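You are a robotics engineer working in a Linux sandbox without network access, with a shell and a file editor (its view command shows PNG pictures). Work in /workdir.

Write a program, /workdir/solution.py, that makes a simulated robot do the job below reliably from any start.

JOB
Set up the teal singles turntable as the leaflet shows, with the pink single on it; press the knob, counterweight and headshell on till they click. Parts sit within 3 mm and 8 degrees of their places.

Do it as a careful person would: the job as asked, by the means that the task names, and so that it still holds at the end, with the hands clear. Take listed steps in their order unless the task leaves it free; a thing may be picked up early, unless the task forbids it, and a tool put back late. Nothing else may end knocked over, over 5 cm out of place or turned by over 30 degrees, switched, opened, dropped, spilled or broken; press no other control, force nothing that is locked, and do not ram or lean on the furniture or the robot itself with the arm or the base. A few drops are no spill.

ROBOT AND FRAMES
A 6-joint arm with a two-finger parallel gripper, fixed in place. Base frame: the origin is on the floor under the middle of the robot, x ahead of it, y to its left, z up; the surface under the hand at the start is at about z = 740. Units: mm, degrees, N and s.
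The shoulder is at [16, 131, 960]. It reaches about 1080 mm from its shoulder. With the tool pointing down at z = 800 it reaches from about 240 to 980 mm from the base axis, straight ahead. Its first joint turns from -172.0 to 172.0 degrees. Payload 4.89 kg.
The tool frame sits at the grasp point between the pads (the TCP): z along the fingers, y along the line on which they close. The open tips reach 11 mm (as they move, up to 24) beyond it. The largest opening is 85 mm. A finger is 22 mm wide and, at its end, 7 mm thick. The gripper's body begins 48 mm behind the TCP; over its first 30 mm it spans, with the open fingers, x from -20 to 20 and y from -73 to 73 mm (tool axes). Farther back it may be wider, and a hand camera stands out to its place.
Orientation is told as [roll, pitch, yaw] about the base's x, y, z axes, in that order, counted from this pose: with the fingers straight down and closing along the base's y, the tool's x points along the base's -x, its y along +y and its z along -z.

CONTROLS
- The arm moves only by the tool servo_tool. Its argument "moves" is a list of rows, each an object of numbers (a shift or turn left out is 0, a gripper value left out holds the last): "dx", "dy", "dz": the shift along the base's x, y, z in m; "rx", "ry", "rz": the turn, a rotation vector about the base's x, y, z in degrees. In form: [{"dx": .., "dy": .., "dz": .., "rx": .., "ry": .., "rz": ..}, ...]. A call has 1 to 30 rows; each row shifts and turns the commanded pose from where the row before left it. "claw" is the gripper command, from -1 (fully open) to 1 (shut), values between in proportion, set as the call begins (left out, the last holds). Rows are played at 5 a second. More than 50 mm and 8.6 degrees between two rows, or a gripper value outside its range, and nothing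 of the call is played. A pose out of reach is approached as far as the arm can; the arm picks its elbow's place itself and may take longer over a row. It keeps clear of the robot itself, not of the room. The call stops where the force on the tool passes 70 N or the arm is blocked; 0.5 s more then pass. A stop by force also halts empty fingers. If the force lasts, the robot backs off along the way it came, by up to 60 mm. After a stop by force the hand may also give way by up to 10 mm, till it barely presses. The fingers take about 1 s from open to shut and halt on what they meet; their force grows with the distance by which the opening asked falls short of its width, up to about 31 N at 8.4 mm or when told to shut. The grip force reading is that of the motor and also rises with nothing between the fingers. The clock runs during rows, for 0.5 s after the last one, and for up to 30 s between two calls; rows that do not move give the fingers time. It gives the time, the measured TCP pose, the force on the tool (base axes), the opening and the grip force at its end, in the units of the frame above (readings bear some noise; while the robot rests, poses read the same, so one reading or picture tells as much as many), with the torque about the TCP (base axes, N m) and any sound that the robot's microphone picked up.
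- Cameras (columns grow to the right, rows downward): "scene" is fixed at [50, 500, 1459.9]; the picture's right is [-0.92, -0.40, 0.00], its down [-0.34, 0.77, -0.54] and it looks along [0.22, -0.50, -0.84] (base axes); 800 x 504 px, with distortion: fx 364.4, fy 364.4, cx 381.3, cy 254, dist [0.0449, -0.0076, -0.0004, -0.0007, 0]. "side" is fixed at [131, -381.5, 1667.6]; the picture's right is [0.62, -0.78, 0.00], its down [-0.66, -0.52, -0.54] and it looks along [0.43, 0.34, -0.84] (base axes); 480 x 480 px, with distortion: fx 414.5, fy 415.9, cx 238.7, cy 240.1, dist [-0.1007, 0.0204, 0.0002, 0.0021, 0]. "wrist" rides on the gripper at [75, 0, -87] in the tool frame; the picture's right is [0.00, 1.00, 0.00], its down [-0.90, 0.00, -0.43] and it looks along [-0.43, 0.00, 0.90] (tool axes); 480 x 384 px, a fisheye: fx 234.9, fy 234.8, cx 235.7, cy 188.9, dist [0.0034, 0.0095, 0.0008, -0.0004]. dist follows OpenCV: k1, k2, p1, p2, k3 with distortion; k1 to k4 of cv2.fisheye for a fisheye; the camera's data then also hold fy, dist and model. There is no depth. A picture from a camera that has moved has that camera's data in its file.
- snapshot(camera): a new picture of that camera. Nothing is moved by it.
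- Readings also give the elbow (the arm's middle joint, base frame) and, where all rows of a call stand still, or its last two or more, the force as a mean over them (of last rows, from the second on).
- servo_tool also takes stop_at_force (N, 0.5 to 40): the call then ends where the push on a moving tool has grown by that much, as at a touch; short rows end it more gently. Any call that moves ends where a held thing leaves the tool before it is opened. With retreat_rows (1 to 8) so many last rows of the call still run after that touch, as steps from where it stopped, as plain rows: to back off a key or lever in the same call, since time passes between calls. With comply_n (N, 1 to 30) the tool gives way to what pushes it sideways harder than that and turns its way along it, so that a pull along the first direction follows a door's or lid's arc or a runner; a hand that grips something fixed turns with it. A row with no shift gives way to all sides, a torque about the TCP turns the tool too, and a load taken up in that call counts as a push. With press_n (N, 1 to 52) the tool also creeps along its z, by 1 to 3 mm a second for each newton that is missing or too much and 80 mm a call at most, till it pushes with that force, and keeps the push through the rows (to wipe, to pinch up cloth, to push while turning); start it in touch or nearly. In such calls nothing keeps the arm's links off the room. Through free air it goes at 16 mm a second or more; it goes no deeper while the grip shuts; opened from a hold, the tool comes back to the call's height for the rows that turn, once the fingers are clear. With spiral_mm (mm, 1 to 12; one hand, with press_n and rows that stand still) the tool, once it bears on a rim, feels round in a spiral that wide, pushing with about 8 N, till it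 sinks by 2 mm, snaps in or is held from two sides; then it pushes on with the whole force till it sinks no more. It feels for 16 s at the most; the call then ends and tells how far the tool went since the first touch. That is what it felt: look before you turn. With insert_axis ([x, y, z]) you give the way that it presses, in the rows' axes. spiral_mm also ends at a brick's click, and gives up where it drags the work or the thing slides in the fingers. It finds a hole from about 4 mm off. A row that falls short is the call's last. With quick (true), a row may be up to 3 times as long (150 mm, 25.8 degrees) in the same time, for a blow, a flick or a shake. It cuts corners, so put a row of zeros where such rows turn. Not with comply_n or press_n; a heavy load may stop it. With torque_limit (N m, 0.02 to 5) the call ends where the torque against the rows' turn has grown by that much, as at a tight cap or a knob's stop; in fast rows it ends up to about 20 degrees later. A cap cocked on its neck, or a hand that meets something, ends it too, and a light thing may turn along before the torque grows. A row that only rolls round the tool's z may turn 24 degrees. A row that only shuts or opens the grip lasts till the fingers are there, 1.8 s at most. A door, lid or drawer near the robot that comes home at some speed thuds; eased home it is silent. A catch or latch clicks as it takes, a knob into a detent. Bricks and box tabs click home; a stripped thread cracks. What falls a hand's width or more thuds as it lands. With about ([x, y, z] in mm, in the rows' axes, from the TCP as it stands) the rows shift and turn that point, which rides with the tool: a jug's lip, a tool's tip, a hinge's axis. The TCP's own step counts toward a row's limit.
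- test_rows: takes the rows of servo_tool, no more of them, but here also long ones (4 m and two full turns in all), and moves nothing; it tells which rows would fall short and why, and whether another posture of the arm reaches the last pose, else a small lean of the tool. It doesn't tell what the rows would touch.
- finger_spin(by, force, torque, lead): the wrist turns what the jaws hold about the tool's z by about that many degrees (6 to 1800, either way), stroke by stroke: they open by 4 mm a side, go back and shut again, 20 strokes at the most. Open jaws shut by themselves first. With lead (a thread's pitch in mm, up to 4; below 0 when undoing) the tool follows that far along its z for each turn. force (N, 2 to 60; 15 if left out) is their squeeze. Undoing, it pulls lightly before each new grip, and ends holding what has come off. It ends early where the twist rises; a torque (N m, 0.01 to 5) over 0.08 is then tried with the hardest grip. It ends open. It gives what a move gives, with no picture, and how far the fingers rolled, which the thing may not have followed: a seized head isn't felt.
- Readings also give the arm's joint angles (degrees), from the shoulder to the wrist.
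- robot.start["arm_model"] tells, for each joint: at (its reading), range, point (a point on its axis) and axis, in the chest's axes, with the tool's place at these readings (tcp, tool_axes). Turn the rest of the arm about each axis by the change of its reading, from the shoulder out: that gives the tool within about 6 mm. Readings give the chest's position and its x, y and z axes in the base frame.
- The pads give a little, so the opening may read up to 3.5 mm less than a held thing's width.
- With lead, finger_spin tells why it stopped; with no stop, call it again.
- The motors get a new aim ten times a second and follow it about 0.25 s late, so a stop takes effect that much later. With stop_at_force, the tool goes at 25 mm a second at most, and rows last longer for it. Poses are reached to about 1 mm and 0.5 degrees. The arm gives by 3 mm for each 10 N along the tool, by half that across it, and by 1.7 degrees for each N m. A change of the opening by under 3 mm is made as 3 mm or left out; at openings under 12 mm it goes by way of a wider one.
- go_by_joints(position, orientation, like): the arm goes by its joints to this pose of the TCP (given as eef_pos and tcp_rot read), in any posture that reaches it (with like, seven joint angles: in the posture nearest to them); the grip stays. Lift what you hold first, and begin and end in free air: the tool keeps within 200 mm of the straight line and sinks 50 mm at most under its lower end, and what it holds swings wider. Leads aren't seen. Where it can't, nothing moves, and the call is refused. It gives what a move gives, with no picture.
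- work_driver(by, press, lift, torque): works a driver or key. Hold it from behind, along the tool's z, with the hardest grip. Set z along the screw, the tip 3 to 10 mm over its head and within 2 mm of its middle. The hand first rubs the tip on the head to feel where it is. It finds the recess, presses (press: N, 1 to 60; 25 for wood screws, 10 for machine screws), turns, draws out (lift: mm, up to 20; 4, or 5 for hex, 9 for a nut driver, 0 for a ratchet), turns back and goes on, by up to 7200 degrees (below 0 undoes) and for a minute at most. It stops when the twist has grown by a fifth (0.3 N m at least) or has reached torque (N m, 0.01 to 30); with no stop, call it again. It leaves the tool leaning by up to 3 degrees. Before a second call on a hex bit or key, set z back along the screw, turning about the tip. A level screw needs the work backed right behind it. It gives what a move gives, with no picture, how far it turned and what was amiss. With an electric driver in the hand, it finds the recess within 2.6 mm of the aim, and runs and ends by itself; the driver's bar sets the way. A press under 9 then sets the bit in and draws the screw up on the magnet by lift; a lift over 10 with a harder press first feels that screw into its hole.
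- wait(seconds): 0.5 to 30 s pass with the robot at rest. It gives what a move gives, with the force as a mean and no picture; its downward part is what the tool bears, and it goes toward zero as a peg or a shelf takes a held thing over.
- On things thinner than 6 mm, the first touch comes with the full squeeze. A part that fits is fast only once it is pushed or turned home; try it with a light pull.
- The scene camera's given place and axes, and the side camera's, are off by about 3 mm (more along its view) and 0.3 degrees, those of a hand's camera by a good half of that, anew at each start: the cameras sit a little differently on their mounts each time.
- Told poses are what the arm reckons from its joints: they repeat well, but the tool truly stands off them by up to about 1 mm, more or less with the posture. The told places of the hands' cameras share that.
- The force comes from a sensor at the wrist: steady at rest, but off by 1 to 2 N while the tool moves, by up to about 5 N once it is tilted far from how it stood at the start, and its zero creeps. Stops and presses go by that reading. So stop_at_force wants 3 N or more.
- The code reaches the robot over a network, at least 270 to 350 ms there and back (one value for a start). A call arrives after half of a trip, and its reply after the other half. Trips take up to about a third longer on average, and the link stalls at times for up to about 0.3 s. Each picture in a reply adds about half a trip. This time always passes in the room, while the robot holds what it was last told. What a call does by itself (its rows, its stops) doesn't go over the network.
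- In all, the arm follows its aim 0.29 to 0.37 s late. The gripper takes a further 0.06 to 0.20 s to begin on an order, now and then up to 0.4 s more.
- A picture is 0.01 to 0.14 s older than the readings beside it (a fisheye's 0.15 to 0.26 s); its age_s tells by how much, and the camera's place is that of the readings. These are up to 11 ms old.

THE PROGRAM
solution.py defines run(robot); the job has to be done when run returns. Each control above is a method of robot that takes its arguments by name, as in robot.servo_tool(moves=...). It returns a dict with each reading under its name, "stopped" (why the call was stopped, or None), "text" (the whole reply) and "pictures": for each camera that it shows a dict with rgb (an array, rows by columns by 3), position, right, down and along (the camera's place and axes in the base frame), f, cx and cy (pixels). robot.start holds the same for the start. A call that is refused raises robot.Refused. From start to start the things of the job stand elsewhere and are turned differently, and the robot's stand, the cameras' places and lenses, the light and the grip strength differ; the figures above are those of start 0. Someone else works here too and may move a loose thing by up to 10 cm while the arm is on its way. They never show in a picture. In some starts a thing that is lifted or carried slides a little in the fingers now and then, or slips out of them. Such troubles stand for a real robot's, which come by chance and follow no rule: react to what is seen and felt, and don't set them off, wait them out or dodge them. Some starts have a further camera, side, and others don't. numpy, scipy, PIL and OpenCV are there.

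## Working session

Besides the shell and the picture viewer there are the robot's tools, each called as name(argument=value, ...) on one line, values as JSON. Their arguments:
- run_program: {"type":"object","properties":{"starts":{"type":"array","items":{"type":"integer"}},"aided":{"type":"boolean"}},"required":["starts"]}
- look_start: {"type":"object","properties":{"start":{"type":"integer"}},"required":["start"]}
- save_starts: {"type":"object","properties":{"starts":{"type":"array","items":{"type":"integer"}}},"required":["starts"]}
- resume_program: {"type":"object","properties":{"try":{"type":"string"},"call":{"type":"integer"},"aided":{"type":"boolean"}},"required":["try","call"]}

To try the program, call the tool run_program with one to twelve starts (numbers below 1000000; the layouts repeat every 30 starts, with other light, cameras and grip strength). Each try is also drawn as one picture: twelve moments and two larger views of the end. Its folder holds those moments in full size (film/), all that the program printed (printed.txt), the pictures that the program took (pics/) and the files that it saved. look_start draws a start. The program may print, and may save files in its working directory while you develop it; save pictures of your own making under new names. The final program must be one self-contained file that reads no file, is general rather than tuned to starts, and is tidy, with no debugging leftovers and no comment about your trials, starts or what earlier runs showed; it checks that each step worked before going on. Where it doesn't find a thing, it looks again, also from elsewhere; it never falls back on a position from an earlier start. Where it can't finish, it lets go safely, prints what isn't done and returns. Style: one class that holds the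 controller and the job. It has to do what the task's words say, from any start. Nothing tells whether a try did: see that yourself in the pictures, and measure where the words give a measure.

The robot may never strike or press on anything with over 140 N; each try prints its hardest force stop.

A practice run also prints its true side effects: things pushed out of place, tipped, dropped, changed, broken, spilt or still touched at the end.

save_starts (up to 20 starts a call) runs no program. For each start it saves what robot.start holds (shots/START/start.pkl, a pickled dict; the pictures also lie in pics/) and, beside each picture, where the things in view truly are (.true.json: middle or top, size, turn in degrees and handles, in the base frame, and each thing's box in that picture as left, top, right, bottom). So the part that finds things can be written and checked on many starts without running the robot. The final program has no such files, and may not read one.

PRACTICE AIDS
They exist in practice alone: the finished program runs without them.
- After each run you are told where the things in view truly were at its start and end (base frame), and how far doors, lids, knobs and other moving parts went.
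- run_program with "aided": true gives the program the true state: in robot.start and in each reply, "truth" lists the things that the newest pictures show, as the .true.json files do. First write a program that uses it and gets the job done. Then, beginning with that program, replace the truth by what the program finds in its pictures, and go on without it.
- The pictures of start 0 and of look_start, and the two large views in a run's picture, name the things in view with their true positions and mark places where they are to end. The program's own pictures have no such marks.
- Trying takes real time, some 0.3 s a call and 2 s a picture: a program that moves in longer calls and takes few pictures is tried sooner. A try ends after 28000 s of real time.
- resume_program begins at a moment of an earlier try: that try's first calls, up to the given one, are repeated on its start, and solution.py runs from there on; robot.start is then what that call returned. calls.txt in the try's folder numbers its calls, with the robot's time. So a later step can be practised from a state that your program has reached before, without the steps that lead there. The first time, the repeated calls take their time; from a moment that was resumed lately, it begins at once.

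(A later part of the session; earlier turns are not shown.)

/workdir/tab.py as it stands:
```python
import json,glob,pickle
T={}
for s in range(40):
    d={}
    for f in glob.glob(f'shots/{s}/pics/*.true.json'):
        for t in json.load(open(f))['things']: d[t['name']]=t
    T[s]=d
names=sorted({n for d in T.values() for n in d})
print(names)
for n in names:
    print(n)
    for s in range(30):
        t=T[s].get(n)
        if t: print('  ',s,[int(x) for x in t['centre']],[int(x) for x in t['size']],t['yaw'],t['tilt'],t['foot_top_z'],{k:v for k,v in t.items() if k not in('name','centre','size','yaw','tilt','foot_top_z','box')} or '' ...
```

```bash
cd /workdir && cat src/d_plan.py
```

```text
# ---------------------------------------------------------------- where the parts go

def seat(host, place, way, length, clicks=False):
    """A part's place on its host, the way it goes on there and over what length."""
    return SimpleNamespace(host=host, T=place, way=way, length=length, clicks=clicks)


SEATS = {
    'wheel': seat('base', shift(*WHEEL_PIN, 0), -Z, 9),
    'hub': seat('base', shift(*SPINDLE, 1), -Z, 24),
    'platter': seat('base', shift(*SPINDLE, 3.6), -Z, 30),
    'knob': seat('base', shift(*KNOB_SHAFT, 0), -Z, 10, clicks=True),
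    'adapter': seat('base', shift(*SPINDLE, 19.6), -Z, 14),
    'tonearm': seat('base', shift(*POST, 11), -Z, 24),
    'weight': seat('tonearm', shift(0, 29, TUBE_Z) @ ALONG_Y, -Y, 21, clicks=True),
    'headshell': seat('tonearm', shift(0, -115.6, TUBE_Z), Y, 8, clicks=True),
    'single': seat('base', shift(*SPINDLE, 19.6), -Z, 14),
}
RESTS = {'hub': [turn(X, 48)], 'wheel': [np.eye(4)], 'platter': [np.eye(4)], 'weight': [ALONG_Y],
         'knob': [np.eye(4), ALONG_Y], 'adapter': [np.eye(4), ALONG_Y],
         'tonearm': [turn(X, 13), turn(Y, 90), turn(Y, -90)], 'headshell': [np.eye(4), turn(Y, 90), turn(Y, -90)]}
SPINS = np.array([turn(Z, yaw) for yaw in range(0, 360, 15)])


def alike(name):
    """The turns of a part, in its own frame, that make no difference."""
    turns = SPINS if MODELS[name].symmetric else SPINS[::12] if name == 'platter' else SPINS[:1]
    if name in ('wheel', 'weight'):
        turns = np.vstack([turns, about(MODELS[name].heart, turn(X, 180)) @ turns])
    return turns


def nearest_alike(name, T, other):
    """Of the poses that are as good as T, the one turned most like the other."""
    poses = T @ alike(name)
    T = poses[(poses[:, :3, :3] * other[:3, :3]).sum((1, 2)).argmax()]
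    if MODELS[name].symmetric:
        T = T @ turn(Z, heading(other[:3, 0] @ T[:3, :3]))
    return T


# ---------------------------------------------------------------- planning grips and ways

def site(width, frames, contact, cost=0.0, betas=range(-180, 180, 10)):
    """A place to grip: frames whose y is the closing line, and the points between the pads, 1 mm apart."""
    return SimpleNamespace(width=width, frames=np.array(frames), contact=contact, cost=cost, betas=betas)


def stretch(length, axis):
    return (np.arange(round(length)) - (round(length) - 1) / 2)[:, None] * axis


def round_site(radius, low, high, cost=0.0, frame=np.eye(4), step=360, betas=range(-180, 180, 10)):
    frames = [frame @ turn(Z, yaw) @ shift(0, 0, (low + high) / 2) @ DOWN for yaw in range(0, 360, step)]
    return site(2 * radius, frames, stretch(high - low, Z), cost, betas)


SITES = {
    'wheel': [round_site(15, 0, 10)],
    'hub': [round_site(3.4, 9, 30), round_site(24.7, 0, 9), round_site(3.9, -23, 0, 0.5)],
    'knob': [round_site(11, 0, 16)],
    'adapter': [round_site(18.7, 0, 8)],
    'weight': [round_site(12.8, -9, 9)],
    'tonearm': [round_site(10.5, 12, 40, step=90), round_site(10.5, 2, 23, 0.3, step=90),
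                round_site(3.7, -58, -26, 2, shift(0, 0, TUBE_Z) @ ALONG_Y, 15, (-105, -90, -75, 75, 90, 105))],
    'headshell': [site(15.8, [shift(0, -21, -2) @ turn(Z, yaw) @ DOWN for yaw in (90, -90)],
                       np.vstack([stretch(24, X), stretch(12, Z)])),
                  site(42.7, [shift(0, -14.3, 1) @ turn(Z, yaw) @ DOWN for yaw in (0, 180)],
                       np.vstack([stretch(5, X), stretch(5, Z)]), 1.5)],
}
PLATTER_WIDTH, PLATTER_OPENING = 55, 78
PINCH, PINCH_OPENING = 9.5, 18


def crowding(world, tools, points):
    """For each tool pose a cost that grows as its points near the solids; it is infinite where they may touch."""
    margin = 1 + 0.03 * (points[:, 2].max() - points[:, 2])
    costs = [np.zeros(0)]
    for first in range(0, len(tools), 500):
        batch = tools[first:first + 500]
        slack = (distances(world, apply_each(batch, points)).reshape(-1, len(batch), len(points)) - margin).min(2)
        costs.append(np.where(slack.min(0) < 0, np.inf, ((1 - slack / 5).clip(0) ** 2).sum(0)))
    return np.concatenate(costs)


@lru_cache(None)
def grips(name):
    """Sets of ways to hold a part: the tool's poses in the part's frame with their costs, width and openings."""
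    if name == 'platter':
        betas = np.arange(-12, 13, 4)
        tools = np.array([shift(0, 0, 13) @ turn(X, beta) @ turn(Z, 90) @ DOWN @ shift(0, 0, 6 - tip_reach(PLATTER_WIDTH))
                          for beta in betas])
        return [SimpleNamespace(tools=tools, costs=np.abs(betas) / 20, width=PLATTER_WIDTH, openings=[PLATTER_OPENING])]
    sets = []
    for s in SITES[name]:
        tip = tip_reach(s.width)
        offsets = np.array([turn(Y, beta) @ shift(aside, 0, depth - tip) for beta in s.betas for aside in (-6, -3, 0, 3, 6)
                            for depth in (*range(-3, 10), 11, 13, 16, 19)])
        x, _, z = apply_each(np.linalg.inv(offsets), s.contact).transpose(2, 0, 1)
        touch = (np.minimum(11 - np.abs(x), tip - z) / 2).clip(0, 1).sum(1)
        costs = s.cost + 8 / touch.clip(1) + (x.mean(1) / 10) ** 2
        tools = (s.frames[:, None] @ offsets[touch > 3]).reshape(-1, 4, 4)
        costs = np.tile(costs[touch > 3], len(s.frames))
        costs += crowding(pack([(np.eye(4), part) for part in MODELS[name].bulk]), tools, hand(round(s.width + 8)).corners)
        sets.append(SimpleNamespace(tools=tools[costs < 9], costs=costs[costs < 9], width=s.width,
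                                    openings=[s.width + 18, s.width + 10]))
    return sets


def nearby(placed, point, reach):
    return pack([entry for entry, d in zip(placed, distances(pack(placed), point)[:, 0]) if d < reach])


def rough_costs(placed, parts, held, steep):
    """For each grip of a set and each pose of the part, a quick lower bound on the cost of standing there."""
    tools = (parts[None] @ held.tools[:, None]).reshape(-1, 4, 4)
    tilt = np.degrees(np.arccos(-tools[:, 2, 2].clip(-1, 1)))
    facing = (unit(tools[:, :2, 0]) * unit(tools[:, :2, 3])).sum(1)
    costs = np.where(tilt < 68, (tilt / steep) ** 2 + 0.15 * (1 + facing), np.inf)
    fine = np.isfinite(costs)
    costs[fine] += crowding(nearby(placed, parts[0, :3, 3], 90), tools[fine], hand(round(held.width)).corners)
    return costs.reshape(len(held.tools), len(parts))


def arm_cost(world, tool, wrist=1):
    """What it costs the arm to hold a tool pose; infinite where it can't, or where its wrist would touch."""
    joints = arm_joints(tool, wrist)
    if joints is None or distance(world, arm_pose(joints)[1]).min() < 66:
        return np.inf
    room = np.minimum(joints - JOINT_RANGE[:, 0], JOINT_RANGE[:, 1] - joints)
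    return ((1 - np.r_[room, abs(joints[4]) - 12] / 25).clip(0) ** 2).sum()


def stand_cost(world, tool, width, opening, steps):
    """The cost of a tool pose beyond its rough one: shut, open, and shifted by each of the steps."""
    moves = [shift(step) @ tool for step in steps]
    cost = arm_cost(world, tool) + max(arm_cost(world, T) for T in moves) / 2
    if cost < np.inf:
        cost += crowding(world, tool[None], hand(round(width)).points)[0] / 4
    if cost < np.inf:
        cost += crowding(world, np.array([tool] + moves), hand(round(opening)).points).max() / 2
    return cost


def cheapest(bounds, evaluate, limit):
    """The best of at most limit options, taken in the order of their lower bounds; evaluate gives (cost, result)."""
    best = (np.inf, None)
    for i in np.argsort(bounds)[:limit]:
        if bounds[i] >= best[0] - 0.05:
            break
        best = min(best, evaluate(i), key=lambda option: option[0])
    return best


def plan_grip(name, T, placed, goals, back):
    """The best grip for taking a part from T to one of the goal poses, which it enters from back; None if none does."""
    world, body, starts = pack(placed), MODELS[name].body, T @ alike(name)

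    def picking(held, grip, k, rough):
        tool = starts[k] @ grip
        steps = [-d * tool[:3, 2] for d in (12, 25, 45)] + [40 * Z]
        options = [(rough + 0.4 * i + stand_cost(world, tool, held.width, opening, steps), (starts[k], opening))
                   for i, opening in enumerate(held.openings)]
        return min(options, key=lambda option: option[0])

    def placing(held, grip, k, rough):
        tool = goals[k] @ grip
        steps = [back, back + 25 * Z, -15 * tool[:3, 2], -45 * tool[:3, 2]]
        return rough + stand_cost(world, tool, held.width, held.openings[-1], steps), goals[k]

    def best_of(held):
        at_start, at_goal = rough_costs(placed, starts, held, 45), rough_costs(placed, goals, held, 35)

        def both(i):
            grip = held.tools[i]
            ways = grip @ np.array([shift(0, 0, -d) for d in (0, 8, 20)])
            if name != 'platter' and np.isinf(crowding(body, ways, hand(round(held.width + 7)).points)).any():
                return np.inf, None
            place_cost, goal = cheapest(at_goal[i], lambda k: placing(held, grip, k, at_goal[i, k]), 8)
            if goal is None:
                return np.inf, None
            pick_cost, pick = cheapest(at_start[i], lambda k: picking(held, grip, k, at_start[i, k]), 8)
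            cost = held.costs[i] + pick_cost + place_cost
            return cost, pick and SimpleNamespace(cost=cost, grip=grip, width=held.width, start=pick[0], opening=pick[1],
                                                  goal=goal, release=held.openings[-1])
        bounds = held.costs + at_start.min(1) + at_goal.min(1)
        first = cheapest(bounds, both, 25)
        return first if first[1] else cheapest(bounds, both, 250)

    return min((best_of(held) for held in grips(name)), key=lambda option: option[0])[1]


def level_tool(centre, yaw, pitch, roll):
    """The tool pinching the single's edge: it points along yaw at the centre, its fingers above and below."""
    return (shift(centre) @ turn(Z, yaw) @ shift(PINCH - 87.5, 0, 0) @ turn(Y, 90 + pitch) @ turn(Z, roll)
            @ shift(0, 0, -tip_reach(2)))


def plan_pinch(T, placed, centre):
    """The best way to pinch the single at T and bring it over a centre; None if there is none."""
    world, middle = pack(placed), apply(T, MODELS['single'].middle)

    def stance(point, pitches, wrist, roll, placing):
        best = (np.inf, 0, 0)
        for pitch, yaw in ((pitch, yaw) for pitch in pitches for yaw in range(-150, 151, 10)):
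            tool = level_tool(point, yaw, pitch, roll)
            above = shift((20 + 2.7 * pitch) * Z) @ tool if placing else level_tool(point + 30 * Z, yaw, 0, roll)
            poses = [tool, shift(-30 * unit(tool[:3, 2] * (1, 1, 0))) @ tool, above]
            cost = (pitch / 12) ** 2
            if cost < best[0]:
                cost += max(arm_cost(world, P, wrist) for P in poses)
            if cost < best[0]:
                best = min(best, (cost + crowding(world, np.array(poses), hand(PINCH_OPENING).points).max(), yaw, pitch))
        return SimpleNamespace(cost=best[0], yaw=best[1], pitch=best[2], wrist=wrist, roll=roll)

    plans = []
    for roll in (90, -90):
        picks = [stance(middle, range(8, 27, 3), wrist, roll, False) for wrist in (1, -1)]
        places = [stance(centre, range(0, 28, 3), wrist, roll, True) for wrist in (1, -1)]
        plans += [SimpleNamespace(pick=pick, place=place, cost=pick.cost + place.cost + abs(pick.yaw - place.yaw) / 80
                                  + 3 * (pick.wrist != place.wrist)) for pick in picks for place in places]
    best = min(plans, key=lambda plan: plan.cost)
    return best if best.cost < np.inf else None


def free_spot(name, T, board, placed):
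    """A roomy place on the board or the table before it, not far from a part."""
    reach = MODELS[name].size / 2
    grid = np.array([(x, y, -10 * (x < -170)) for x in range(-270, 120, 15) for y in range(-390, 391, 15)
                     if abs(x + 170) > reach + 8])
    grid = apply(board, grid)
    things = pack([(P, s) for P, s in placed if s is not TABLE and s.tone != 'felt'])
    room = distance(things, grid + 10 * Z).clip(None, reach + 110)
    return grid[(room - 0.1 * np.linalg.norm(grid - T[:3, 3], axis=1) - 0.5 * (np.hypot(*grid.T[:2]) - 780).clip(0)).argmax()]


def viewpoint(world, others, target, yaw, near):
    """A free tool pose from which the camera sees a target past the other things, along about this yaw, or None."""
    for aside, farther, pitch in product((0, 20, -20, 40, -40), (0, 25, 60), (20, 5)):
        T = tool_at((0, 0, 0), yaw + aside, pitch)
        T = shift(target - apply(T @ HAND_CAMERA, (near + farther) * Z)) @ T
        eye = apply(T, HAND_CAMERA[:3, 3])
        if (arm_cost(world, T) < 1 and distance(world, apply(T, hand(85).points)).min() > 15
                and not hidden(others, target + 25 * unit(eye - target), eye)[0]):
            return T
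    return None


def raised(T, height, wrist):
    """The pose lifted to a height, and drawn in as far as the arm's reach needs."""
    for pull in (0, 15, 30, 60, 100) if height > T[2, 3] else ():
        above = shift((height - T[2, 3]) * Z - pull * unit(T[:3, 3] * (1, 1, 0))) @ T
        if arm_joints(above, wrist) is not None:
            return above
    return T


def route(world, start, goal, points, wrist):
    """Legs of poses that take the tool, with the points it carries, low and clear from start to goal; None if none do."""
    ends = [distance(world, apply(T, points)).min() for T in (start, goal)]
    for lift in (0, 15, 30, 50, 75, 100, 140, 200, 280):
        height = min(start[2, 3], goal[2, 3]) + lift
        A, B = raised(start, height, wrist), raised(goal, height, wrist)
        first, last = arm_joints(A, wrist, slack=8), arm_joints(B, wrist, slack=8)
        if first is None or last is None:
            continue
        count = int(max(apart(A, B)[0] / 42, apart(A, B)[1] / 7.5, np.abs(last - first).max() / 9)) + 1
        sweep = [arm_pose(first + t * (last - first)) for t in np.linspace(0, 1, 2 * count + 1)]
        path = [blend(start, A, 0.5)] + [T for T, _ in sweep] + [blend(B, goal, 0.5)]
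        needs = [min(14, ends[0] - 1 + 0.2 * sum(apart(T, start)), ends[1] - 1 + 0.2 * sum(apart(T, goal))) for T in path]
        if (all(distance(world, housings).min() > 64 for _, housings in sweep)
                and all(distance(world, apply(T, points)).min() > need for T, need in zip(path, needs))):
            return [[A]] * (A is not start) + [[T for T, _ in sweep[2::2]]] + [[goal]] * (B is not goal)
    return None
```

```bash
cd /workdir && cat src/e_job.py; cat build.py; cat rv.py
```

```text
# ---------------------------------------------------------------- the job

HEIGHTS = [748, 758, 770, 783, 797]
STILL = {'dx': 0.0}


def stiffness_in(R, shifts, turns):
    """The stiffness of a prior whose spreads, in mm and degrees, are given along the axes of R."""
    K = np.zeros((6, 6))
    K[:3, :3], K[3:, 3:] = (R @ np.diag(4 / np.square(spread)) @ R.T for spread in (shifts, turns))
    return K


def convincing(found):
    """Whether the views that show a thing all agree on it."""
    return found.edges > 0.24 and found.edges + found.tones / 2 > 0.33 and all(m.edges > 0.17 for m in found.marks if m.share > 0.5)


class Turntable:
    """The arm's controller and the assembly. A step that goes wrong raises RuntimeError and is tried anew."""

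    def __init__(self, robot):
        self.robot, self.state = robot, robot.start
        self.where, self.fitted = {}, []
        self.mount, self.white = np.eye(4), None
        self.held = None
        self.pictures, self.truth = [], {}  #D

    def log(self, *words):  #D
        print(f"{self.state['t']:.0f}", *words, *[l for l in self.state['text'].splitlines() if 'heard' in l], file=open('log.txt', 'a'))  #D
    #D
    def tell(self, name, found):  #D
        t = self.truth.get(name)  #D
        c = apply(found.T, MODELS[name].middle if name != 'tonearm' else (0, -42, 20.5))  #D
        self.log(f"  {name} p{len(self.pictures)} at {c.round(1)} tilt {angle_between(found.T[:3, 2], Z):.0f} s{found.score:.1f} t{found.tones:.2f} e{found.edges:.2f}",  #D
                 ' '.join(f'{m.share:.1f}/{m.edges:.2f}' for m in found.marks), f"err {(c - t['centre']).round(1)} tt{t['tilt']}" if t else '')  #D
    #D
    # ------------------------------------------------------------ moving

    @property
    def tool(self):
        R = Rotation.from_euler('xyz', self.state['tcp_rot'], degrees=True).as_matrix()
        return pose(R @ DOWN[:3, :3], self.state['eef_pos'])

    @property
    def wrist(self):
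        return 1 if self.state['joint angles'][5] > 0 else -1

    def placed(self, *left_out):
        """The solids in the room, as (pose, solid) pairs."""
        things = [(T, s) for name, T in self.where.items() if name not in left_out for s in MODELS[name].bulk]
        around = [(self.where['board'], s) for s in (LEAFLET, CLUTTER) if 'board' in self.where]
        return things + around + [(np.eye(4), TABLE)]

    def servo(self, legs, step=47.0, **options):
        """Plays legs of tool poses with a pause after each; returns why the arm stopped, if it did."""
        rows, at = [], self.tool
        for leg in legs:
            for goal in leg:
                length, angle = apart(at, goal)
                count = int(max(length / step, angle / 8.4)) + 1
                row = np.r_[(goal - at)[:3, 3] / 1000, rotation_vector(goal[:3, :3] @ at[:3, :3].T)] / count
                rows += [dict(zip(('dx', 'dy', 'dz', 'rx', 'ry', 'rz'), row.tolist()))] * count
                at = goal
            rows.append(STILL)
        for first in range(0, len(rows), 30):
            self.state = self.robot.servo_tool(moves=rows[first:first + 30], **options)
            if self.state['stopped']:
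                self.log('   stopped:', self.state['stopped'], self.state['wrist_force'])  #D
                break
        return self.state['stopped']

    def move(self, *legs, **options):
        stopped = self.servo(legs, **options)
        if stopped:
            raise RuntimeError(f'the arm stopped: {stopped}')

    def settle(self, goal):
        for _ in range(3):
            if max(apart(self.tool, goal)) > 0.4:
                self.move([goal])

    def travel(self, goal):
        """Goes to a pose through free air, with whatever the hand holds."""
        points = hand(round(self.state['finger_gap'])).points
        if self.held:
            points = np.vstack([points, apply(self.held.T, MODELS[self.held.name].hull)])
        legs = route(pack(self.placed()), self.tool, goal, points, self.wrist)
        if legs is None:
            raise RuntimeError('there is no free way')
        self.move(*legs)
        if max(apart(self.tool, goal)) > 6:
            raise RuntimeError('the arm fell short')

    def bend_wrist(self, goal, wrist):
        """Where the wrist has to bend the other way for a goal, changes the posture high above it."""
        if wrist != self.wrist:
            self.move([raised(self.tool, 1000, self.wrist)])
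            goal = raised(goal, 1030, wrist)
            rpy = Rotation.from_matrix(goal[:3, :3] @ DOWN[:3, :3]).as_euler('xyz', degrees=True)
            self.state = self.robot.go_by_joints(position=goal[:3, 3].tolist(), orientation=rpy.tolist(),
                                                 like=np.insert(arm_joints(goal, wrist), 2, 0).tolist())
            if self.state['stopped'] or wrist != self.wrist:
                raise RuntimeError('the arm could not change its posture')

    def fingers(self, opening):
        self.state = self.robot.servo_tool(moves=[STILL], claw=float(np.clip(1 - opening / 42.5, -1, 1)))

    # ------------------------------------------------------------ looking

    def picture(self):
        reply = self.robot.snapshot(camera='wrist')
        for t in reply.get('truth', []):  #D
            self.truth[next((n for n in ('base', *SEATS)[::-1] if n in t['name'].replace('singles turntable', 'base').replace('tonearm counter', '')), t['name'])] = t  #D
        self.pictures.append(dict(tool=self.tool, gap=self.state['finger_gap'], where=dict(self.where), mount=self.mount, white=self.white, fitted=list(self.fitted), held=self.held and (self.held.name, self.held.T), truth=dict(self.truth)))  #D
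        return reply['pictures']['wrist']

    def look(self):
        return make_view(self.picture(), self.mount, self.white, self.tool, self.state['finger_gap'])

    def look_from(self, poses):
        views = []
        for T in sorted(poses, key=lambda T: T[1, 3] * np.sign(np.mean(poses, 0)[1, 3] - self.tool[1, 3])):
            self.bend_wrist(T, 1)
            self.travel(T)
            views.append(self.look())
        return views

    def look_around(self, name, target, yaws, near):
        world = pack(self.placed())
        others = pack(self.placed(name))
        poses = [viewpoint(world, others, target, heading(target) + yaw, near) for yaw in yaws]
        if all(T is None for T in poses):
            raise RuntimeError(f'the {name} cannot be seen')
        return self.look_from([T for T in poses if T is not None])

    def look_over(self, nearer=0):
        """Pictures of the whole board and the table before it."""
        x, y = self.where['board'][:2, 3]
        camera = apply(tool_at((0, 0, 0), 0, 5), HAND_CAMERA[:3, 3])
        return self.look_from([tool_at((max(x - 220 - nearer, 400), y + along, 1060) - camera, 0, 5)
                               for along in (-480, -240, 0, 240, 480)])

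    def scenes(self, name, views):
        return [scene_for(name, view, self.where) for view in views]

    def search(self, name, views):
        """The likeliest poses of a thing anywhere in the views of the whole board."""
        scenes, shape = self.scenes(name, views), MODELS[name]
        places = spots(shape, scenes, self.where['board'][:2, 3] - (60, 0), (290, 590),
                       [DECK_Z] if name == 'base' else HEIGHTS, 4 if shape.radius < 50 else 1)
        return seek(name, scenes, places)

    def find_board(self):
        for x, y in ((610, 0), (560, 150), (560, -150)):
            self.travel(tool_at((x, y, 1150), 0, 15))
            picture = self.picture()
            self.white = table_colour(picture['rgb'])
            view = make_view(picture, self.mount, self.white, self.tool, self.state['finger_gap'])
            found = find_board(view)
            self.tell('board', found)  #D
            if found.edges > 0.22 and found.tones > -0.2:
                self.where['board'] = found.T
                self.white = self.white * felt_cast(view, found.T)
                return
        raise RuntimeError('the board is not in sight')

    def calibrate(self, things, views):
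        """Corrects the camera's mount on level things, each given as name, model, height and views."""
        starts = [shift(0, 0, z - self.where[name][2, 3]) @ self.where[name] for name, _, z, _ in things]
        starts = [about(T[:3, 3], swing(T[:3, 2], Z)) @ T for T in starts]
        self.mount, poses = calibrate([(MODELS[shape], T, self.scenes(name, seen))
                                       for (name, shape, _, seen), T in zip(things, starts)], self.mount)
        self.where.update((thing[0], T) for thing, T in zip(things, poses))
        for view in views:
            view.T = view.told @ self.mount
        self.log('mount', self.mount[:3, 3].round(2), rotation_vector(self.mount[:3, :3]).round(2))  #D

    def survey(self):
        """Finds the board, the base and all parts, and learns how the camera sits on the hand."""
        self.find_board()
        wide = self.look_over()
        for name in ('base', 'single', 'platter'):
            found = self.search(name, wide)[0]
            self.tell(name, found)  #D
            self.where[name] = found.T
        large = [('single', 'single', 795.0), ('platter', 'platter', BOARD_Z)]
        large = [thing for thing in large if abs(apply(self.where[thing[0]], (0, 0, 0))[2] - thing[2]) < 7]
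        self.calibrate([(*thing, wide) for thing in [('board', 'board', BOARD_Z), ('base', 'base', DECK_Z)] + large], wide)
        for name in ('adapter', 'hub', 'tonearm', 'wheel', 'headshell', 'knob', 'weight'):
            found = self.search(name, wide)[0]
            self.tell(name, found)  #D
            self.where[name] = found.T
        close = self.look_around('base', apply(self.where['base'], (30, 10, 5)), (-90, -30, 30, 90), 190)
        T = self.where['base']
        self.where['base'] = fit(MODELS['base'], T, self.scenes('base', close), WIDE, (T, LEVEL))
        self.calibrate([('base', 'deck', DECK_Z, close)] + [(*thing, wide + close) for thing in large], wide + close)
        T = self.where['board']
        self.where['board'] = fit(MODELS['board'], T, self.scenes('board', wide), WIDE, (T, LEVEL))
        self.tell('base', judged(MODELS['base'], self.where['base'], self.scenes('base', close)))  #D

    def recognise(self, name, views):
        """The best pose of a part in close views, with a leaning towards the pose that is expected."""
        scenes, shape, T = self.scenes(name, views), MODELS[name], self.where[name]
        expected = judged(shape, fit(shape, T, scenes, WIDE[2:]), scenes)
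        if convincing(expected) and max(self.misfit(name) if SEATS[name].host in self.where else (9,)) < 1:
            return expected
        places = spots(shape, scenes, apply(T, shape.heart)[:2], (120, 120), HEIGHTS + [812, 830], 3 if shape.radius < 50 else 1)
        best = seek(name, scenes, places)[0]
        return expected if expected.score > best.score - 0.03 else best

    def locate(self, name):
        """Finds a part's exact pose; where it isn't seen, looks again from other sides and over the whole table."""
        shape = MODELS[name]
        for attempt in range(5):
            if attempt in (2, 4):
                self.where[name] = self.search(name, self.look_over(20 * attempt))[0].T
            target = apply(self.where[name], shape.middle)
            yaws = np.array([-65, 0, 65]) + (0, 25, 0, -25, 10)[attempt]
            found = self.recognise(name, self.look_around(name, target, yaws, 135 + shape.size / 4))
            self.tell(name, found)  #D
            if found.edges > 0.17:
                self.where[name] = found.T
            if convincing(found) and np.linalg.norm(apply(found.T, shape.middle) - target) < 35:
                return
        raise RuntimeError(f'the {name} was not found')

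    def confirm(self, name, view, shape=None, spread=1.5, turns=1.0):
        """Checks in one view that a thing is still where it was; returns its pose, a little refined."""
        scenes, T = self.scenes(name, [view]), self.where[name]
        prior = (T, stiffness_in(np.eye(3), (spread, spread, 0.2), (0.1, 0.1, turns)))
        found = judged(MODELS[name], fit(MODELS[shape or name], T, scenes, NARROW, prior), scenes)
        self.log(f'  confirm {name} p{len(self.pictures)} by {(found.T - T)[:3, 3].round(1)} {rotation_vector(found.T[:3, :3] @ T[:3, :3].T).round(1)} t{found.tones:.2f} e{found.edges:.2f} sh{found.marks[0].share:.2f}')  #D
        if found.marks[0].share > 0.3 and (found.edges < 0.17 or found.tones < 0):
            raise RuntimeError(f'the {name} has moved')
        return found.T

    def confirm_base(self, view):
        """Checks in one view that the turntable is still where it was, and refines its pose."""
        T = self.where['base']
        parts = [reframed(inverse(T) @ self.where[name], s) for name in self.fitted for s in MODELS[name].solids]
        shape = model(reframed(np.eye(4), MODELS['base'].solids[0], drawn=False), *FITTINGS, *parts)
        loose = {name: P for name, P in self.where.items() if name not in self.fitted}
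        scene = scene_for('base', view, loose)
        refined = fit(shape, T, [scene], NARROW, (T, stiffness_in(np.eye(3), (1, 1, 0.2), (0.1, 0.1, 0.3))))
        marks = edge_marks(shape, refined, scene)
        self.log(f'  confirm base p{len(self.pictures)} by {(refined - T)[:3, 3].round(1)} {rotation_vector(refined[:3, :3] @ T[:3, :3].T).round(1)} e{marks.mean():.2f} n{len(marks)}')  #D
        if len(marks) > 15 and marks.mean() < 0.17:
            raise RuntimeError('the base has moved')
        for name in ['base'] + self.fitted:
            self.where[name] = refined @ inverse(T) @ self.where[name]

    def check_hold(self, view):
        """Sees how the held part sits between the fingers."""
        name, tool = self.held.name, self.tool
        shape, T = MODELS[name], tool @ self.held.T
        scenes = [scene_for(name, view, self.where, held=True)]
        firm = judged(shape, fit(shape, T, scenes, NARROW, (T, stiffness_in(tool[:3, :3], (1.5, 0.4, 0.7), (0.6, 2, 0.6)))), scenes)
        H = inverse(tool) @ firm.T  #D
        self.log(f'  hold {name} p{len(self.pictures)} by {(apply(H, shape.middle) - apply(self.held.T, shape.middle)).round(1)} {rotation_vector(H[:3, :3] @ self.held.T[:3, :3].T).round(1)} t{firm.tones:.2f} e{firm.edges:.2f} sh{firm.marks[0].share:.2f}')  #D
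        self.held.T = inverse(tool) @ firm.T

    # ------------------------------------------------------------ handling

    def seat_pose(self, name):
        return self.where[SEATS[name].host] @ SEATS[name].T

    def way_in(self, name):
        return self.where[SEATS[name].host][:3, :3] @ SEATS[name].way

    def misfit(self, name):
        """How far a part is from its seat, in mm and degrees."""
        T = self.where[name]
        return differ(MODELS[name], T, nearest_alike(name, self.seat_pose(name), T))

    def pick(self, name, plan):
        tool = plan.start @ plan.grip
        self.travel(tool @ shift(0, 0, -45))
        self.fingers(plan.opening)
        T = self.confirm(name, self.look())
        tool = shift(apply(T, MODELS[name].middle) - apply(self.where[name], MODELS[name].middle)) @ tool
        self.move([tool @ shift(0, 0, -24)])
        self.move([tool], step=3, stop_at_force=8)
        self.settle(tool)
        self.fingers(0)
        self.log(f"  gap {self.state['finger_gap']} for {plan.width} force {self.state['wrist_force']} off {(self.tool - tool)[:3, 3].round(1)}")  #D
        if not -4.5 < self.state['finger_gap'] - plan.width < 2.5:
            raise RuntimeError(f'the {name} is not between the fingers')
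        del self.where[name]
        self.held = SimpleNamespace(name=name, T=inverse(plan.grip), opening=plan.release)
        self.move([raised(self.tool, self.tool[2, 3] + 40, 1)], step=15)

    def let_go(self):
        """Opens the fingers and draws them back from the part."""
        held, self.held = self.held, None
        self.where[held.name] = self.tool @ held.T
        self.fingers(held.opening)
        self.move([raised(self.tool @ shift(0, 0, -30), self.tool[2, 3] + 35, 1)], step=15)

    def insert(self, name, goal):
        place = SEATS[name]

        def tool_before(distance):
            seated = nearest_alike(name, self.seat_pose(name), goal)
            return shift(-distance * self.way_in(name)) @ seated @ inverse(self.held.T)

        def short():
            return (tool_before(0) - self.tool)[:3, 3] @ self.way_in(name)

        self.travel(tool_before(place.length + 18))
        view = self.look()
        self.check_hold(view)
        self.where[name] = self.tool @ self.held.T
        if place.host == 'base':
            self.confirm_base(view)
        else:
            self.where[place.host] = self.confirm(place.host, view)
        del self.where[name]
        self.settle(tool_before(place.length + 4))
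        self.servo([[tool_before(-1.5)]], step=1.3, stop_at_force=6)
        self.log(f"  short {short():.1f} off {(self.tool - tool_before(0))[:3, 3].round(1)}", self.state['wrist_force'], self.state['text'][:0])  #D
        if short() > place.length - 3:
            self.state = self.robot.servo_tool(moves=[STILL] * 4, press_n=9, insert_axis=self.way_in(name).tolist(), spiral_mm=4)
            self.log(f"  spiral {short():.1f} off {(self.tool - tool_before(0))[:3, 3].round(1)}", self.state['text'])  #D
        for force in (8, 12, 16, 20, 25, 30) if place.clicks else ():
            if 'heard' in self.state['text'] or short() < -3:
                break
            self.state = self.robot.servo_tool(moves=[STILL] * 3, press_n=force, insert_axis=self.way_in(name).tolist())
            self.log(f"  pressed {force} {short():.1f} off {(self.tool - tool_before(0))[:3, 3].round(1)}", self.state['wrist_force'])  #D
        self.let_go()
        self.where[name] = nearest_alike(name, self.seat_pose(name), goal)

    def lay_single(self):
        """Pinches the single's edge, lowers its hole over the adapter's cone and lets it slide down."""
        shape = MODELS['single']
        centre = apply(self.where['base'], (*SPINDLE, 30))
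        plan = plan_pinch(self.where['single'], self.placed('single'), centre)
        if plan is None:
            raise RuntimeError('no grip suits the single')
        self.log('plan single', plan)  #D
        pick, place, middle = plan.pick, plan.place, apply(self.where['single'], shape.middle)
        tool = level_tool(middle, pick.yaw, pick.pitch, pick.roll)
        before = shift(-30 * unit(tool[:3, 2] * (1, 1, 0))) @ tool
        self.fingers(PINCH_OPENING)
        self.bend_wrist(before, pick.wrist)
        self.travel(raised(before, before[2, 3] + 50, pick.wrist))
        self.confirm('single', self.look())
        self.move([before], step=15)
        self.settle(before)
        self.move([tool], step=3, stop_at_force=6)
        self.settle(tool)
        self.look()  #D
        self.fingers(0)
        self.log(f"  gap {self.state['finger_gap']} force {self.state['wrist_force']} off {(self.tool - tool)[:3, 3].round(1)}")  #D
        del self.where['single']
        lifted = level_tool(middle + 30 * Z, pick.yaw, 0, pick.roll)
        self.held = SimpleNamespace(name='single', T=inverse(lifted) @ shift(middle + 30 * Z - shape.middle), opening=PINCH_OPENING)
        self.move([lifted], step=4)
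        self.log(f"  gap {self.state['finger_gap']} force {self.state['wrist_force']}")  #D
        self.look()  #D
        tool = level_tool(centre, place.yaw, place.pitch, place.roll)
        above = shift((20 + 2.7 * place.pitch) * Z) @ tool
        self.bend_wrist(above, place.wrist)
        self.travel(above)
        self.check_hold(self.look())
        self.settle(above)
        self.servo([[tool]], step=2, stop_at_force=8)
        self.log(f"  gap {self.state['finger_gap']} force {self.state['wrist_force']} off {(self.tool - tool)[:3, 3].round(1)}")  #D
        self.look()  #D
        self.held = None
        self.fingers(PINCH_OPENING)
        self.look()  #D
        away = shift(-30 * unit(tool[:3, 2] * (1, 1, 0))) @ tool
        self.move([away], [raised(away, away[2, 3] + 60, place.wrist)], step=10)
        self.where['single'] = self.seat_pose('single')
        self.fingers(85)
        self.locate('single')
        self.log('== single misfit', np.round(self.misfit('single'), 1), (inverse(self.seat_pose('single')) @ self.where['single'])[:3, 3].round(1))  #D

    def install(self, name):
        place = SEATS[name]
        self.locate(name)
        if name == 'single':
            return self.lay_single()
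        goals = self.seat_pose(name) @ alike(name)
        plan = plan_grip(name, self.where[name], self.placed(name), goals, -self.way_in(name) * (place.length + 18))
        if plan is None:
            raise RuntimeError(f'no grip suits the {name}')
        self.log(f'plan {name} {plan.cost:.1f} w{plan.width} tilts', [round(angle_between((T @ plan.grip)[:3, 2], -Z)) for T in (plan.start, plan.goal)])  #D
        self.pick(name, plan)
        self.insert(name, plan.goal)
        self.fingers(85)
        self.locate(name)
        self.fitted.append(name)
        self.log(f'== {name} misfit', np.round(self.misfit(name), 1), (inverse(self.seat_pose(name)) @ self.where[name])[:3, 3].round(1))  #D

    def run(self):
        try:
            self.survey()
            for name in SEATS:
                self.install(name)
        except RuntimeError as trouble:
            print('not done:', trouble)
        finally:  #D
            import pickle  #D
            pickle.dump(self.pictures, open('log.pkl', 'wb'))  #D


def run(robot):
    Turntable(robot).run()
"""build.py [final] | [resume RUN PIC [extra.py]]"""
import glob,sys,re,pickle
s=''.join(open(f).read() for f in sorted(glob.glob('/workdir/src/[a-e]_*.py')))
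if 'final' in sys.argv: s=''.join(l for l in s.splitlines(True) if not l.rstrip().endswith('#D'))
else: s=s.replace('X, Y, Z = np.eye(3)\n','X, Y, Z = np.eye(3)\nnp.set_printoptions(suppress=True)\n')
if 'resume' in sys.argv:
    d=glob.glob('/workdir/runs/'+sys.argv[2])[0]; p=int(sys.argv[3]); L=pickle.load(open(d+'/log.pkl','rb'))
    snaps=[l.split()[0] for l in open(d+'/calls.txt') if 'snapshot' in l]; off=len(snaps)-len(L)
    st=L[min(p,len(L)-1)]; print('call',snaps[p-1+off],'offset',off,st.get('fitted'))
    s+=f'''
import pickle
def run(robot):
    j=Turntable(robot); st=pickle.loads({pickle.dumps({k:st.get(k) for k in ('where','mount','white','fitted')})!r})
    j.where,j.mount,j.white=st['where'],st['mount'],st['white']; j.fitted=st['fitted'] or []
    j.state=robot.wait(seconds=0.5)
    try: experiment(j)
    finally: pickle.dump(j.pictures, open('log.pkl', 'wb'))
'''+(open(sys.argv[4]).read() if len(sys.argv)>4 else 'def experiment(j):\n    j.survey=lambda: None\n    j.run()\n')
compile(s,'s','exec'); open('/workdir/solution.py','w').write(s); print(len(s.splitlines()),'lines')
"""rv.py run name:pic ... -> overlays of the pose believed after that picture"""
from dev import *
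def load(d):
    d=glob.glob('/workdir/runs/'+d)[0]; L=pickle.load(open(d+'/log.pkl','rb')); F=sorted(glob.glob(d+'/pics/*wrist.png'))[1:]
    for l,f in zip(L,F): l['file']=f
    return [None]+L
def view(l): return mkview(l['file'],l['white'],l['mount'],l['gap'],l['tool'])
if __name__=='__main__':
    ims=[]; S=int(os.environ.get('S',330))
    for a in sys.argv[1:]:
        if ':' not in a and '_' in a: L=load(a); continue
        if ':' not in a: ims.append(cv2.resize(cv2.imread(L[int(a)]['file'])[::-1,::-1],(S*5//4,S))); continue
        n,p,*q=a.split(':'); p=int(p); v=view(L[p]); nxt=L[min(int(q[0]) if q else p+1,len(L)-1)]
        held=nxt['held'] if nxt['held'] and nxt['held'][0]==n else L[p]['held'] if L[p]['held'] and L[p]['held'][0]==n else None
        T=L[p]['tool']@held[1] if held else nxt['where'][n]
        ims.append(overlay(MODELS[n],T,scene_for(n,v,L[p]['where'],bool(held)),S=S,draw=not os.environ.get('RAW')))
    sheet(ims,int(os.environ.get('C',4)),'v/s.png')
```

```bash
cd /workdir && ls runs | tail -30; python tab.py 2>/dev/null | head -50; cat dev.py | head -80
```

```text
005_start9
006_start9
007_start1
007_start12
007_start15
007_start24
007_start6
007_start8
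008_start32
008_start35
008_start40
008_start41
008_start46
008_start49
008_start52
008_start55
008_start57
008_start59
009_start0
009_start12
010_start0
010_start12
011_start0
011_start1
011_start12
012_start0
012_start1
012_start12
013_start1
014_start1
['beige felt board', 'centre adapter', 'cream speed knob', 'drive wheel', 'pink vinyl single', 'red headshell', 'short tonearm', 'singles turntable', 'small platter', 'spindle hub', 'tonearm counterweight']
beige felt board
   1 [760, 100, 770] [840, 340, 60] -90.0 0 [740.0, 800.0] 
   3 [760, -50, 770] [840, 340, 60] -90.0 0 [740.0, 800.0] 
   7 [810, 0, 770] [840, 340, 60] -90.0 0 [740.0, 800.0] 
   12 [660, 50, 770] [840, 340, 60] -90.0 0 [740.0, 800.0] 
   14 [860, 0, 770] [840, 340, 60] -90.0 0 [740.0, 800.0] 
   19 [810, 100, 770] [840, 340, 60] -90.0 0 [740.0, 800.0] 
   20 [810, -100, 770] [840, 340, 60] -90.0 0 [740.0, 800.0] 
   22 [710, 0, 770] [840, 340, 60] -90.0 0 [740.0, 800.0] 
   23 [710, 0, 770] [840, 340, 60] -90.0 0 [740.0, 800.0] 
   25 [810, 50, 770] [840, 340, 60] -90.0 0 [740.0, 800.0] 
centre adapter
   0 [572, 212, 756] [37, 37, 13] -32.0 0 [750.0, 763.0] 
   1 [586, 208, 755] [37, 37, 13] 58.0 31 [736.0, 774.0] 
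   2 [747, 246, 756] [37, 37, 13] -112.0 0 [750.0, 763.0] 
   3 [646, 180, 756] [37, 37, 13] -179.0 0 [750.0, 763.0] 
   4 [597, 280, 756] [37, 37, 13] -32.0 0 [750.0, 763.0] 
   5 [529, 66, 753] [37, 37, 13] -43.0 21 [737.0, 768.0] 
   6 [617, 244, 756] [37, 37, 13] 36.0 0 [750.0, 763.0] 
   7 [626, 54, 752] [37, 37, 13] 138.0 19 [737.0, 767.0] 
   8 [550, 160, 756] [37, 37, 13] -171.0 0 [750.0, 763.0] 
   9 [583, 160, 754] [37, 37, 13] 126.0 26 [737.0, 771.0] 
   10 [601, 182, 756] [37, 37, 13] -169.0 0 [750.0, 763.0] 
   11 [535, 150, 756] [37, 37, 13] -16.0 0 [750.0, 763.0] 
   12 [586, 341, 756] [37, 37, 13] 126.0 0 [750.0, 763.0] 
   13 [671, 142, 756] [37, 37, 13] -103.0 0 [750.0, 763.0] 
   14 [691, 123, 756] [37, 37, 13] -24.0 0 [750.0, 763.0] 
   15 [733, 238, 756] [37, 37, 13] -107.0 0 [750.0, 763.0] 
   16 [543, -45, 756] [37, 37, 13] 65.0 0 [750.0, 763.0] 
   17 [523, 249, 756] [37, 37, 13] -11.0 0 [750.0, 763.0] 
   18 [635, 57, 755] [37, 37, 13] 129.0 29 [736.0, 773.0] 
   19 [722, 328, 756] [37, 37, 13] 71.0 0 [750.0, 763.0] 
   20 [733, 74, 756] [37, 37, 13] 101.0 0 [750.0, 763.0] 
   21 [586, 304, 755] [37, 37, 13] 117.0 30 [737.0, 774.0] 
   22 [551, 234, 756] [37, 37, 13] 48.0 0 [750.0, 763.0] 
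   23 [561, 212, 756] [37, 37, 13] -142.0 0 [750.0, 763.0] 
   24 [662, 119, 756] [37, 37, 13] -173.0 0 [750.0, 763.0] 
   25 [635, 224, 755] [37, 37, 13] 136.0 28 [736.0, 773.0] 
   26 [611, 143, 756] [37, 37, 13] 87.0 0 [750.0, 763.0] 
   27 [528, 274, 753] [37, 37, 13] 99.0 21 [739.0, 766.0] 
   28 [687, 88, 756] [37, 37, 13] 33.0 0 [750.0, 763.0] 
   29 [578, 147, 756] [37, 37, 13] -150.0 0 [750.0, 763.0] 
cream speed knob
   0 [511, -304, 748] [22, 22, 16] -46.0 0 [740.0, 756.0] 
   1 [692, -281, 758] [22, 22, 16] 41.0 0 [750.0, 766.0] 
   2 [677, -185, 748] [22, 22, 16] 140.0 0 [740.0, 756.0] 
   3 [566, -322, 748] [22, 22, 16] 94.0 0 [740.0, 756.0] 
   4 [684, -352, 758] [22, 22, 16] -16.0 0 [750.0, 766.0] 
   5 [515, -184, 748] [22, 22, 16] -121.0 0 [740.0, 756.0] 
import glob,json,sys,os,pickle,time
def build(pat='src/[a-d]_*.py'):
    return ''.join(open(f).read() for f in sorted(glob.glob('/workdir/'+pat)))
exec(compile(build(),'built','exec'))
np.set_printoptions(linewidth=200,suppress=True,precision=2)
cv2.setNumThreads(1)
def picture(f):
    c=json.load(open(f.replace('.png','.json'))); c['rgb']=cv2.imread(f)[:,:,::-1].copy(); return c
def mkview(f,white,mount=np.eye(4),gap=85,tool=None):
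    c=picture(f); tool=pose(np.array([c['right'],c['down'],c['along']]).T,c['position'])@inverse(HAND_CAMERA) if tool is None else tool; v=make_view(c,mount,white,tool,gap); v.rgb=c['rgb']; return v
def overlay(shape,T,view,S=380,half=None,draw=True):
    uv=to_pixels(view,apply(T,shape.hull))[0]; c=(uv.min(0)+uv.max(0))/2; h=half or np.ptp(uv,axis=0).max()*.6+4
    k=S/(2*h); im=cv2.warpAffine(view.rgb[:,:,::-1].copy(),np.array([[k,0,S/2-k*c[0]],[0,k,S/2-k*c[1]]]),(S,S),flags=cv2.INTER_CUBIC)
    if draw:
      for p in outline(shape,T,view)[1]:
        cv2.circle(im,tuple(int(x) for x in np.round(((p-c)*k+S/2)*8)),8,(255,0,255),-1,cv2.LINE_AA,3)
    return im[::-1,::-1].copy()
def sheet(ims,cols,out):
    h=max(i.shape[0] for i in ims); w=max(i.shape[1] for i in ims); rows=(len(ims)+cols-1)//cols
    M=np.zeros((rows*h,cols*w,3),np.uint8)
    for k,i in enumerate(ims): M[k//cols*h:k//cols*h+i.shape[0],k%cols*w:k%cols*w+i.shape[1]]=i
    cv2.imwrite(out,M)
def show(T): return f"{T[:3,3].round(2)} z{T[:3,2].round(3)} yaw {heading(T[:3,0]):.1f}"
```

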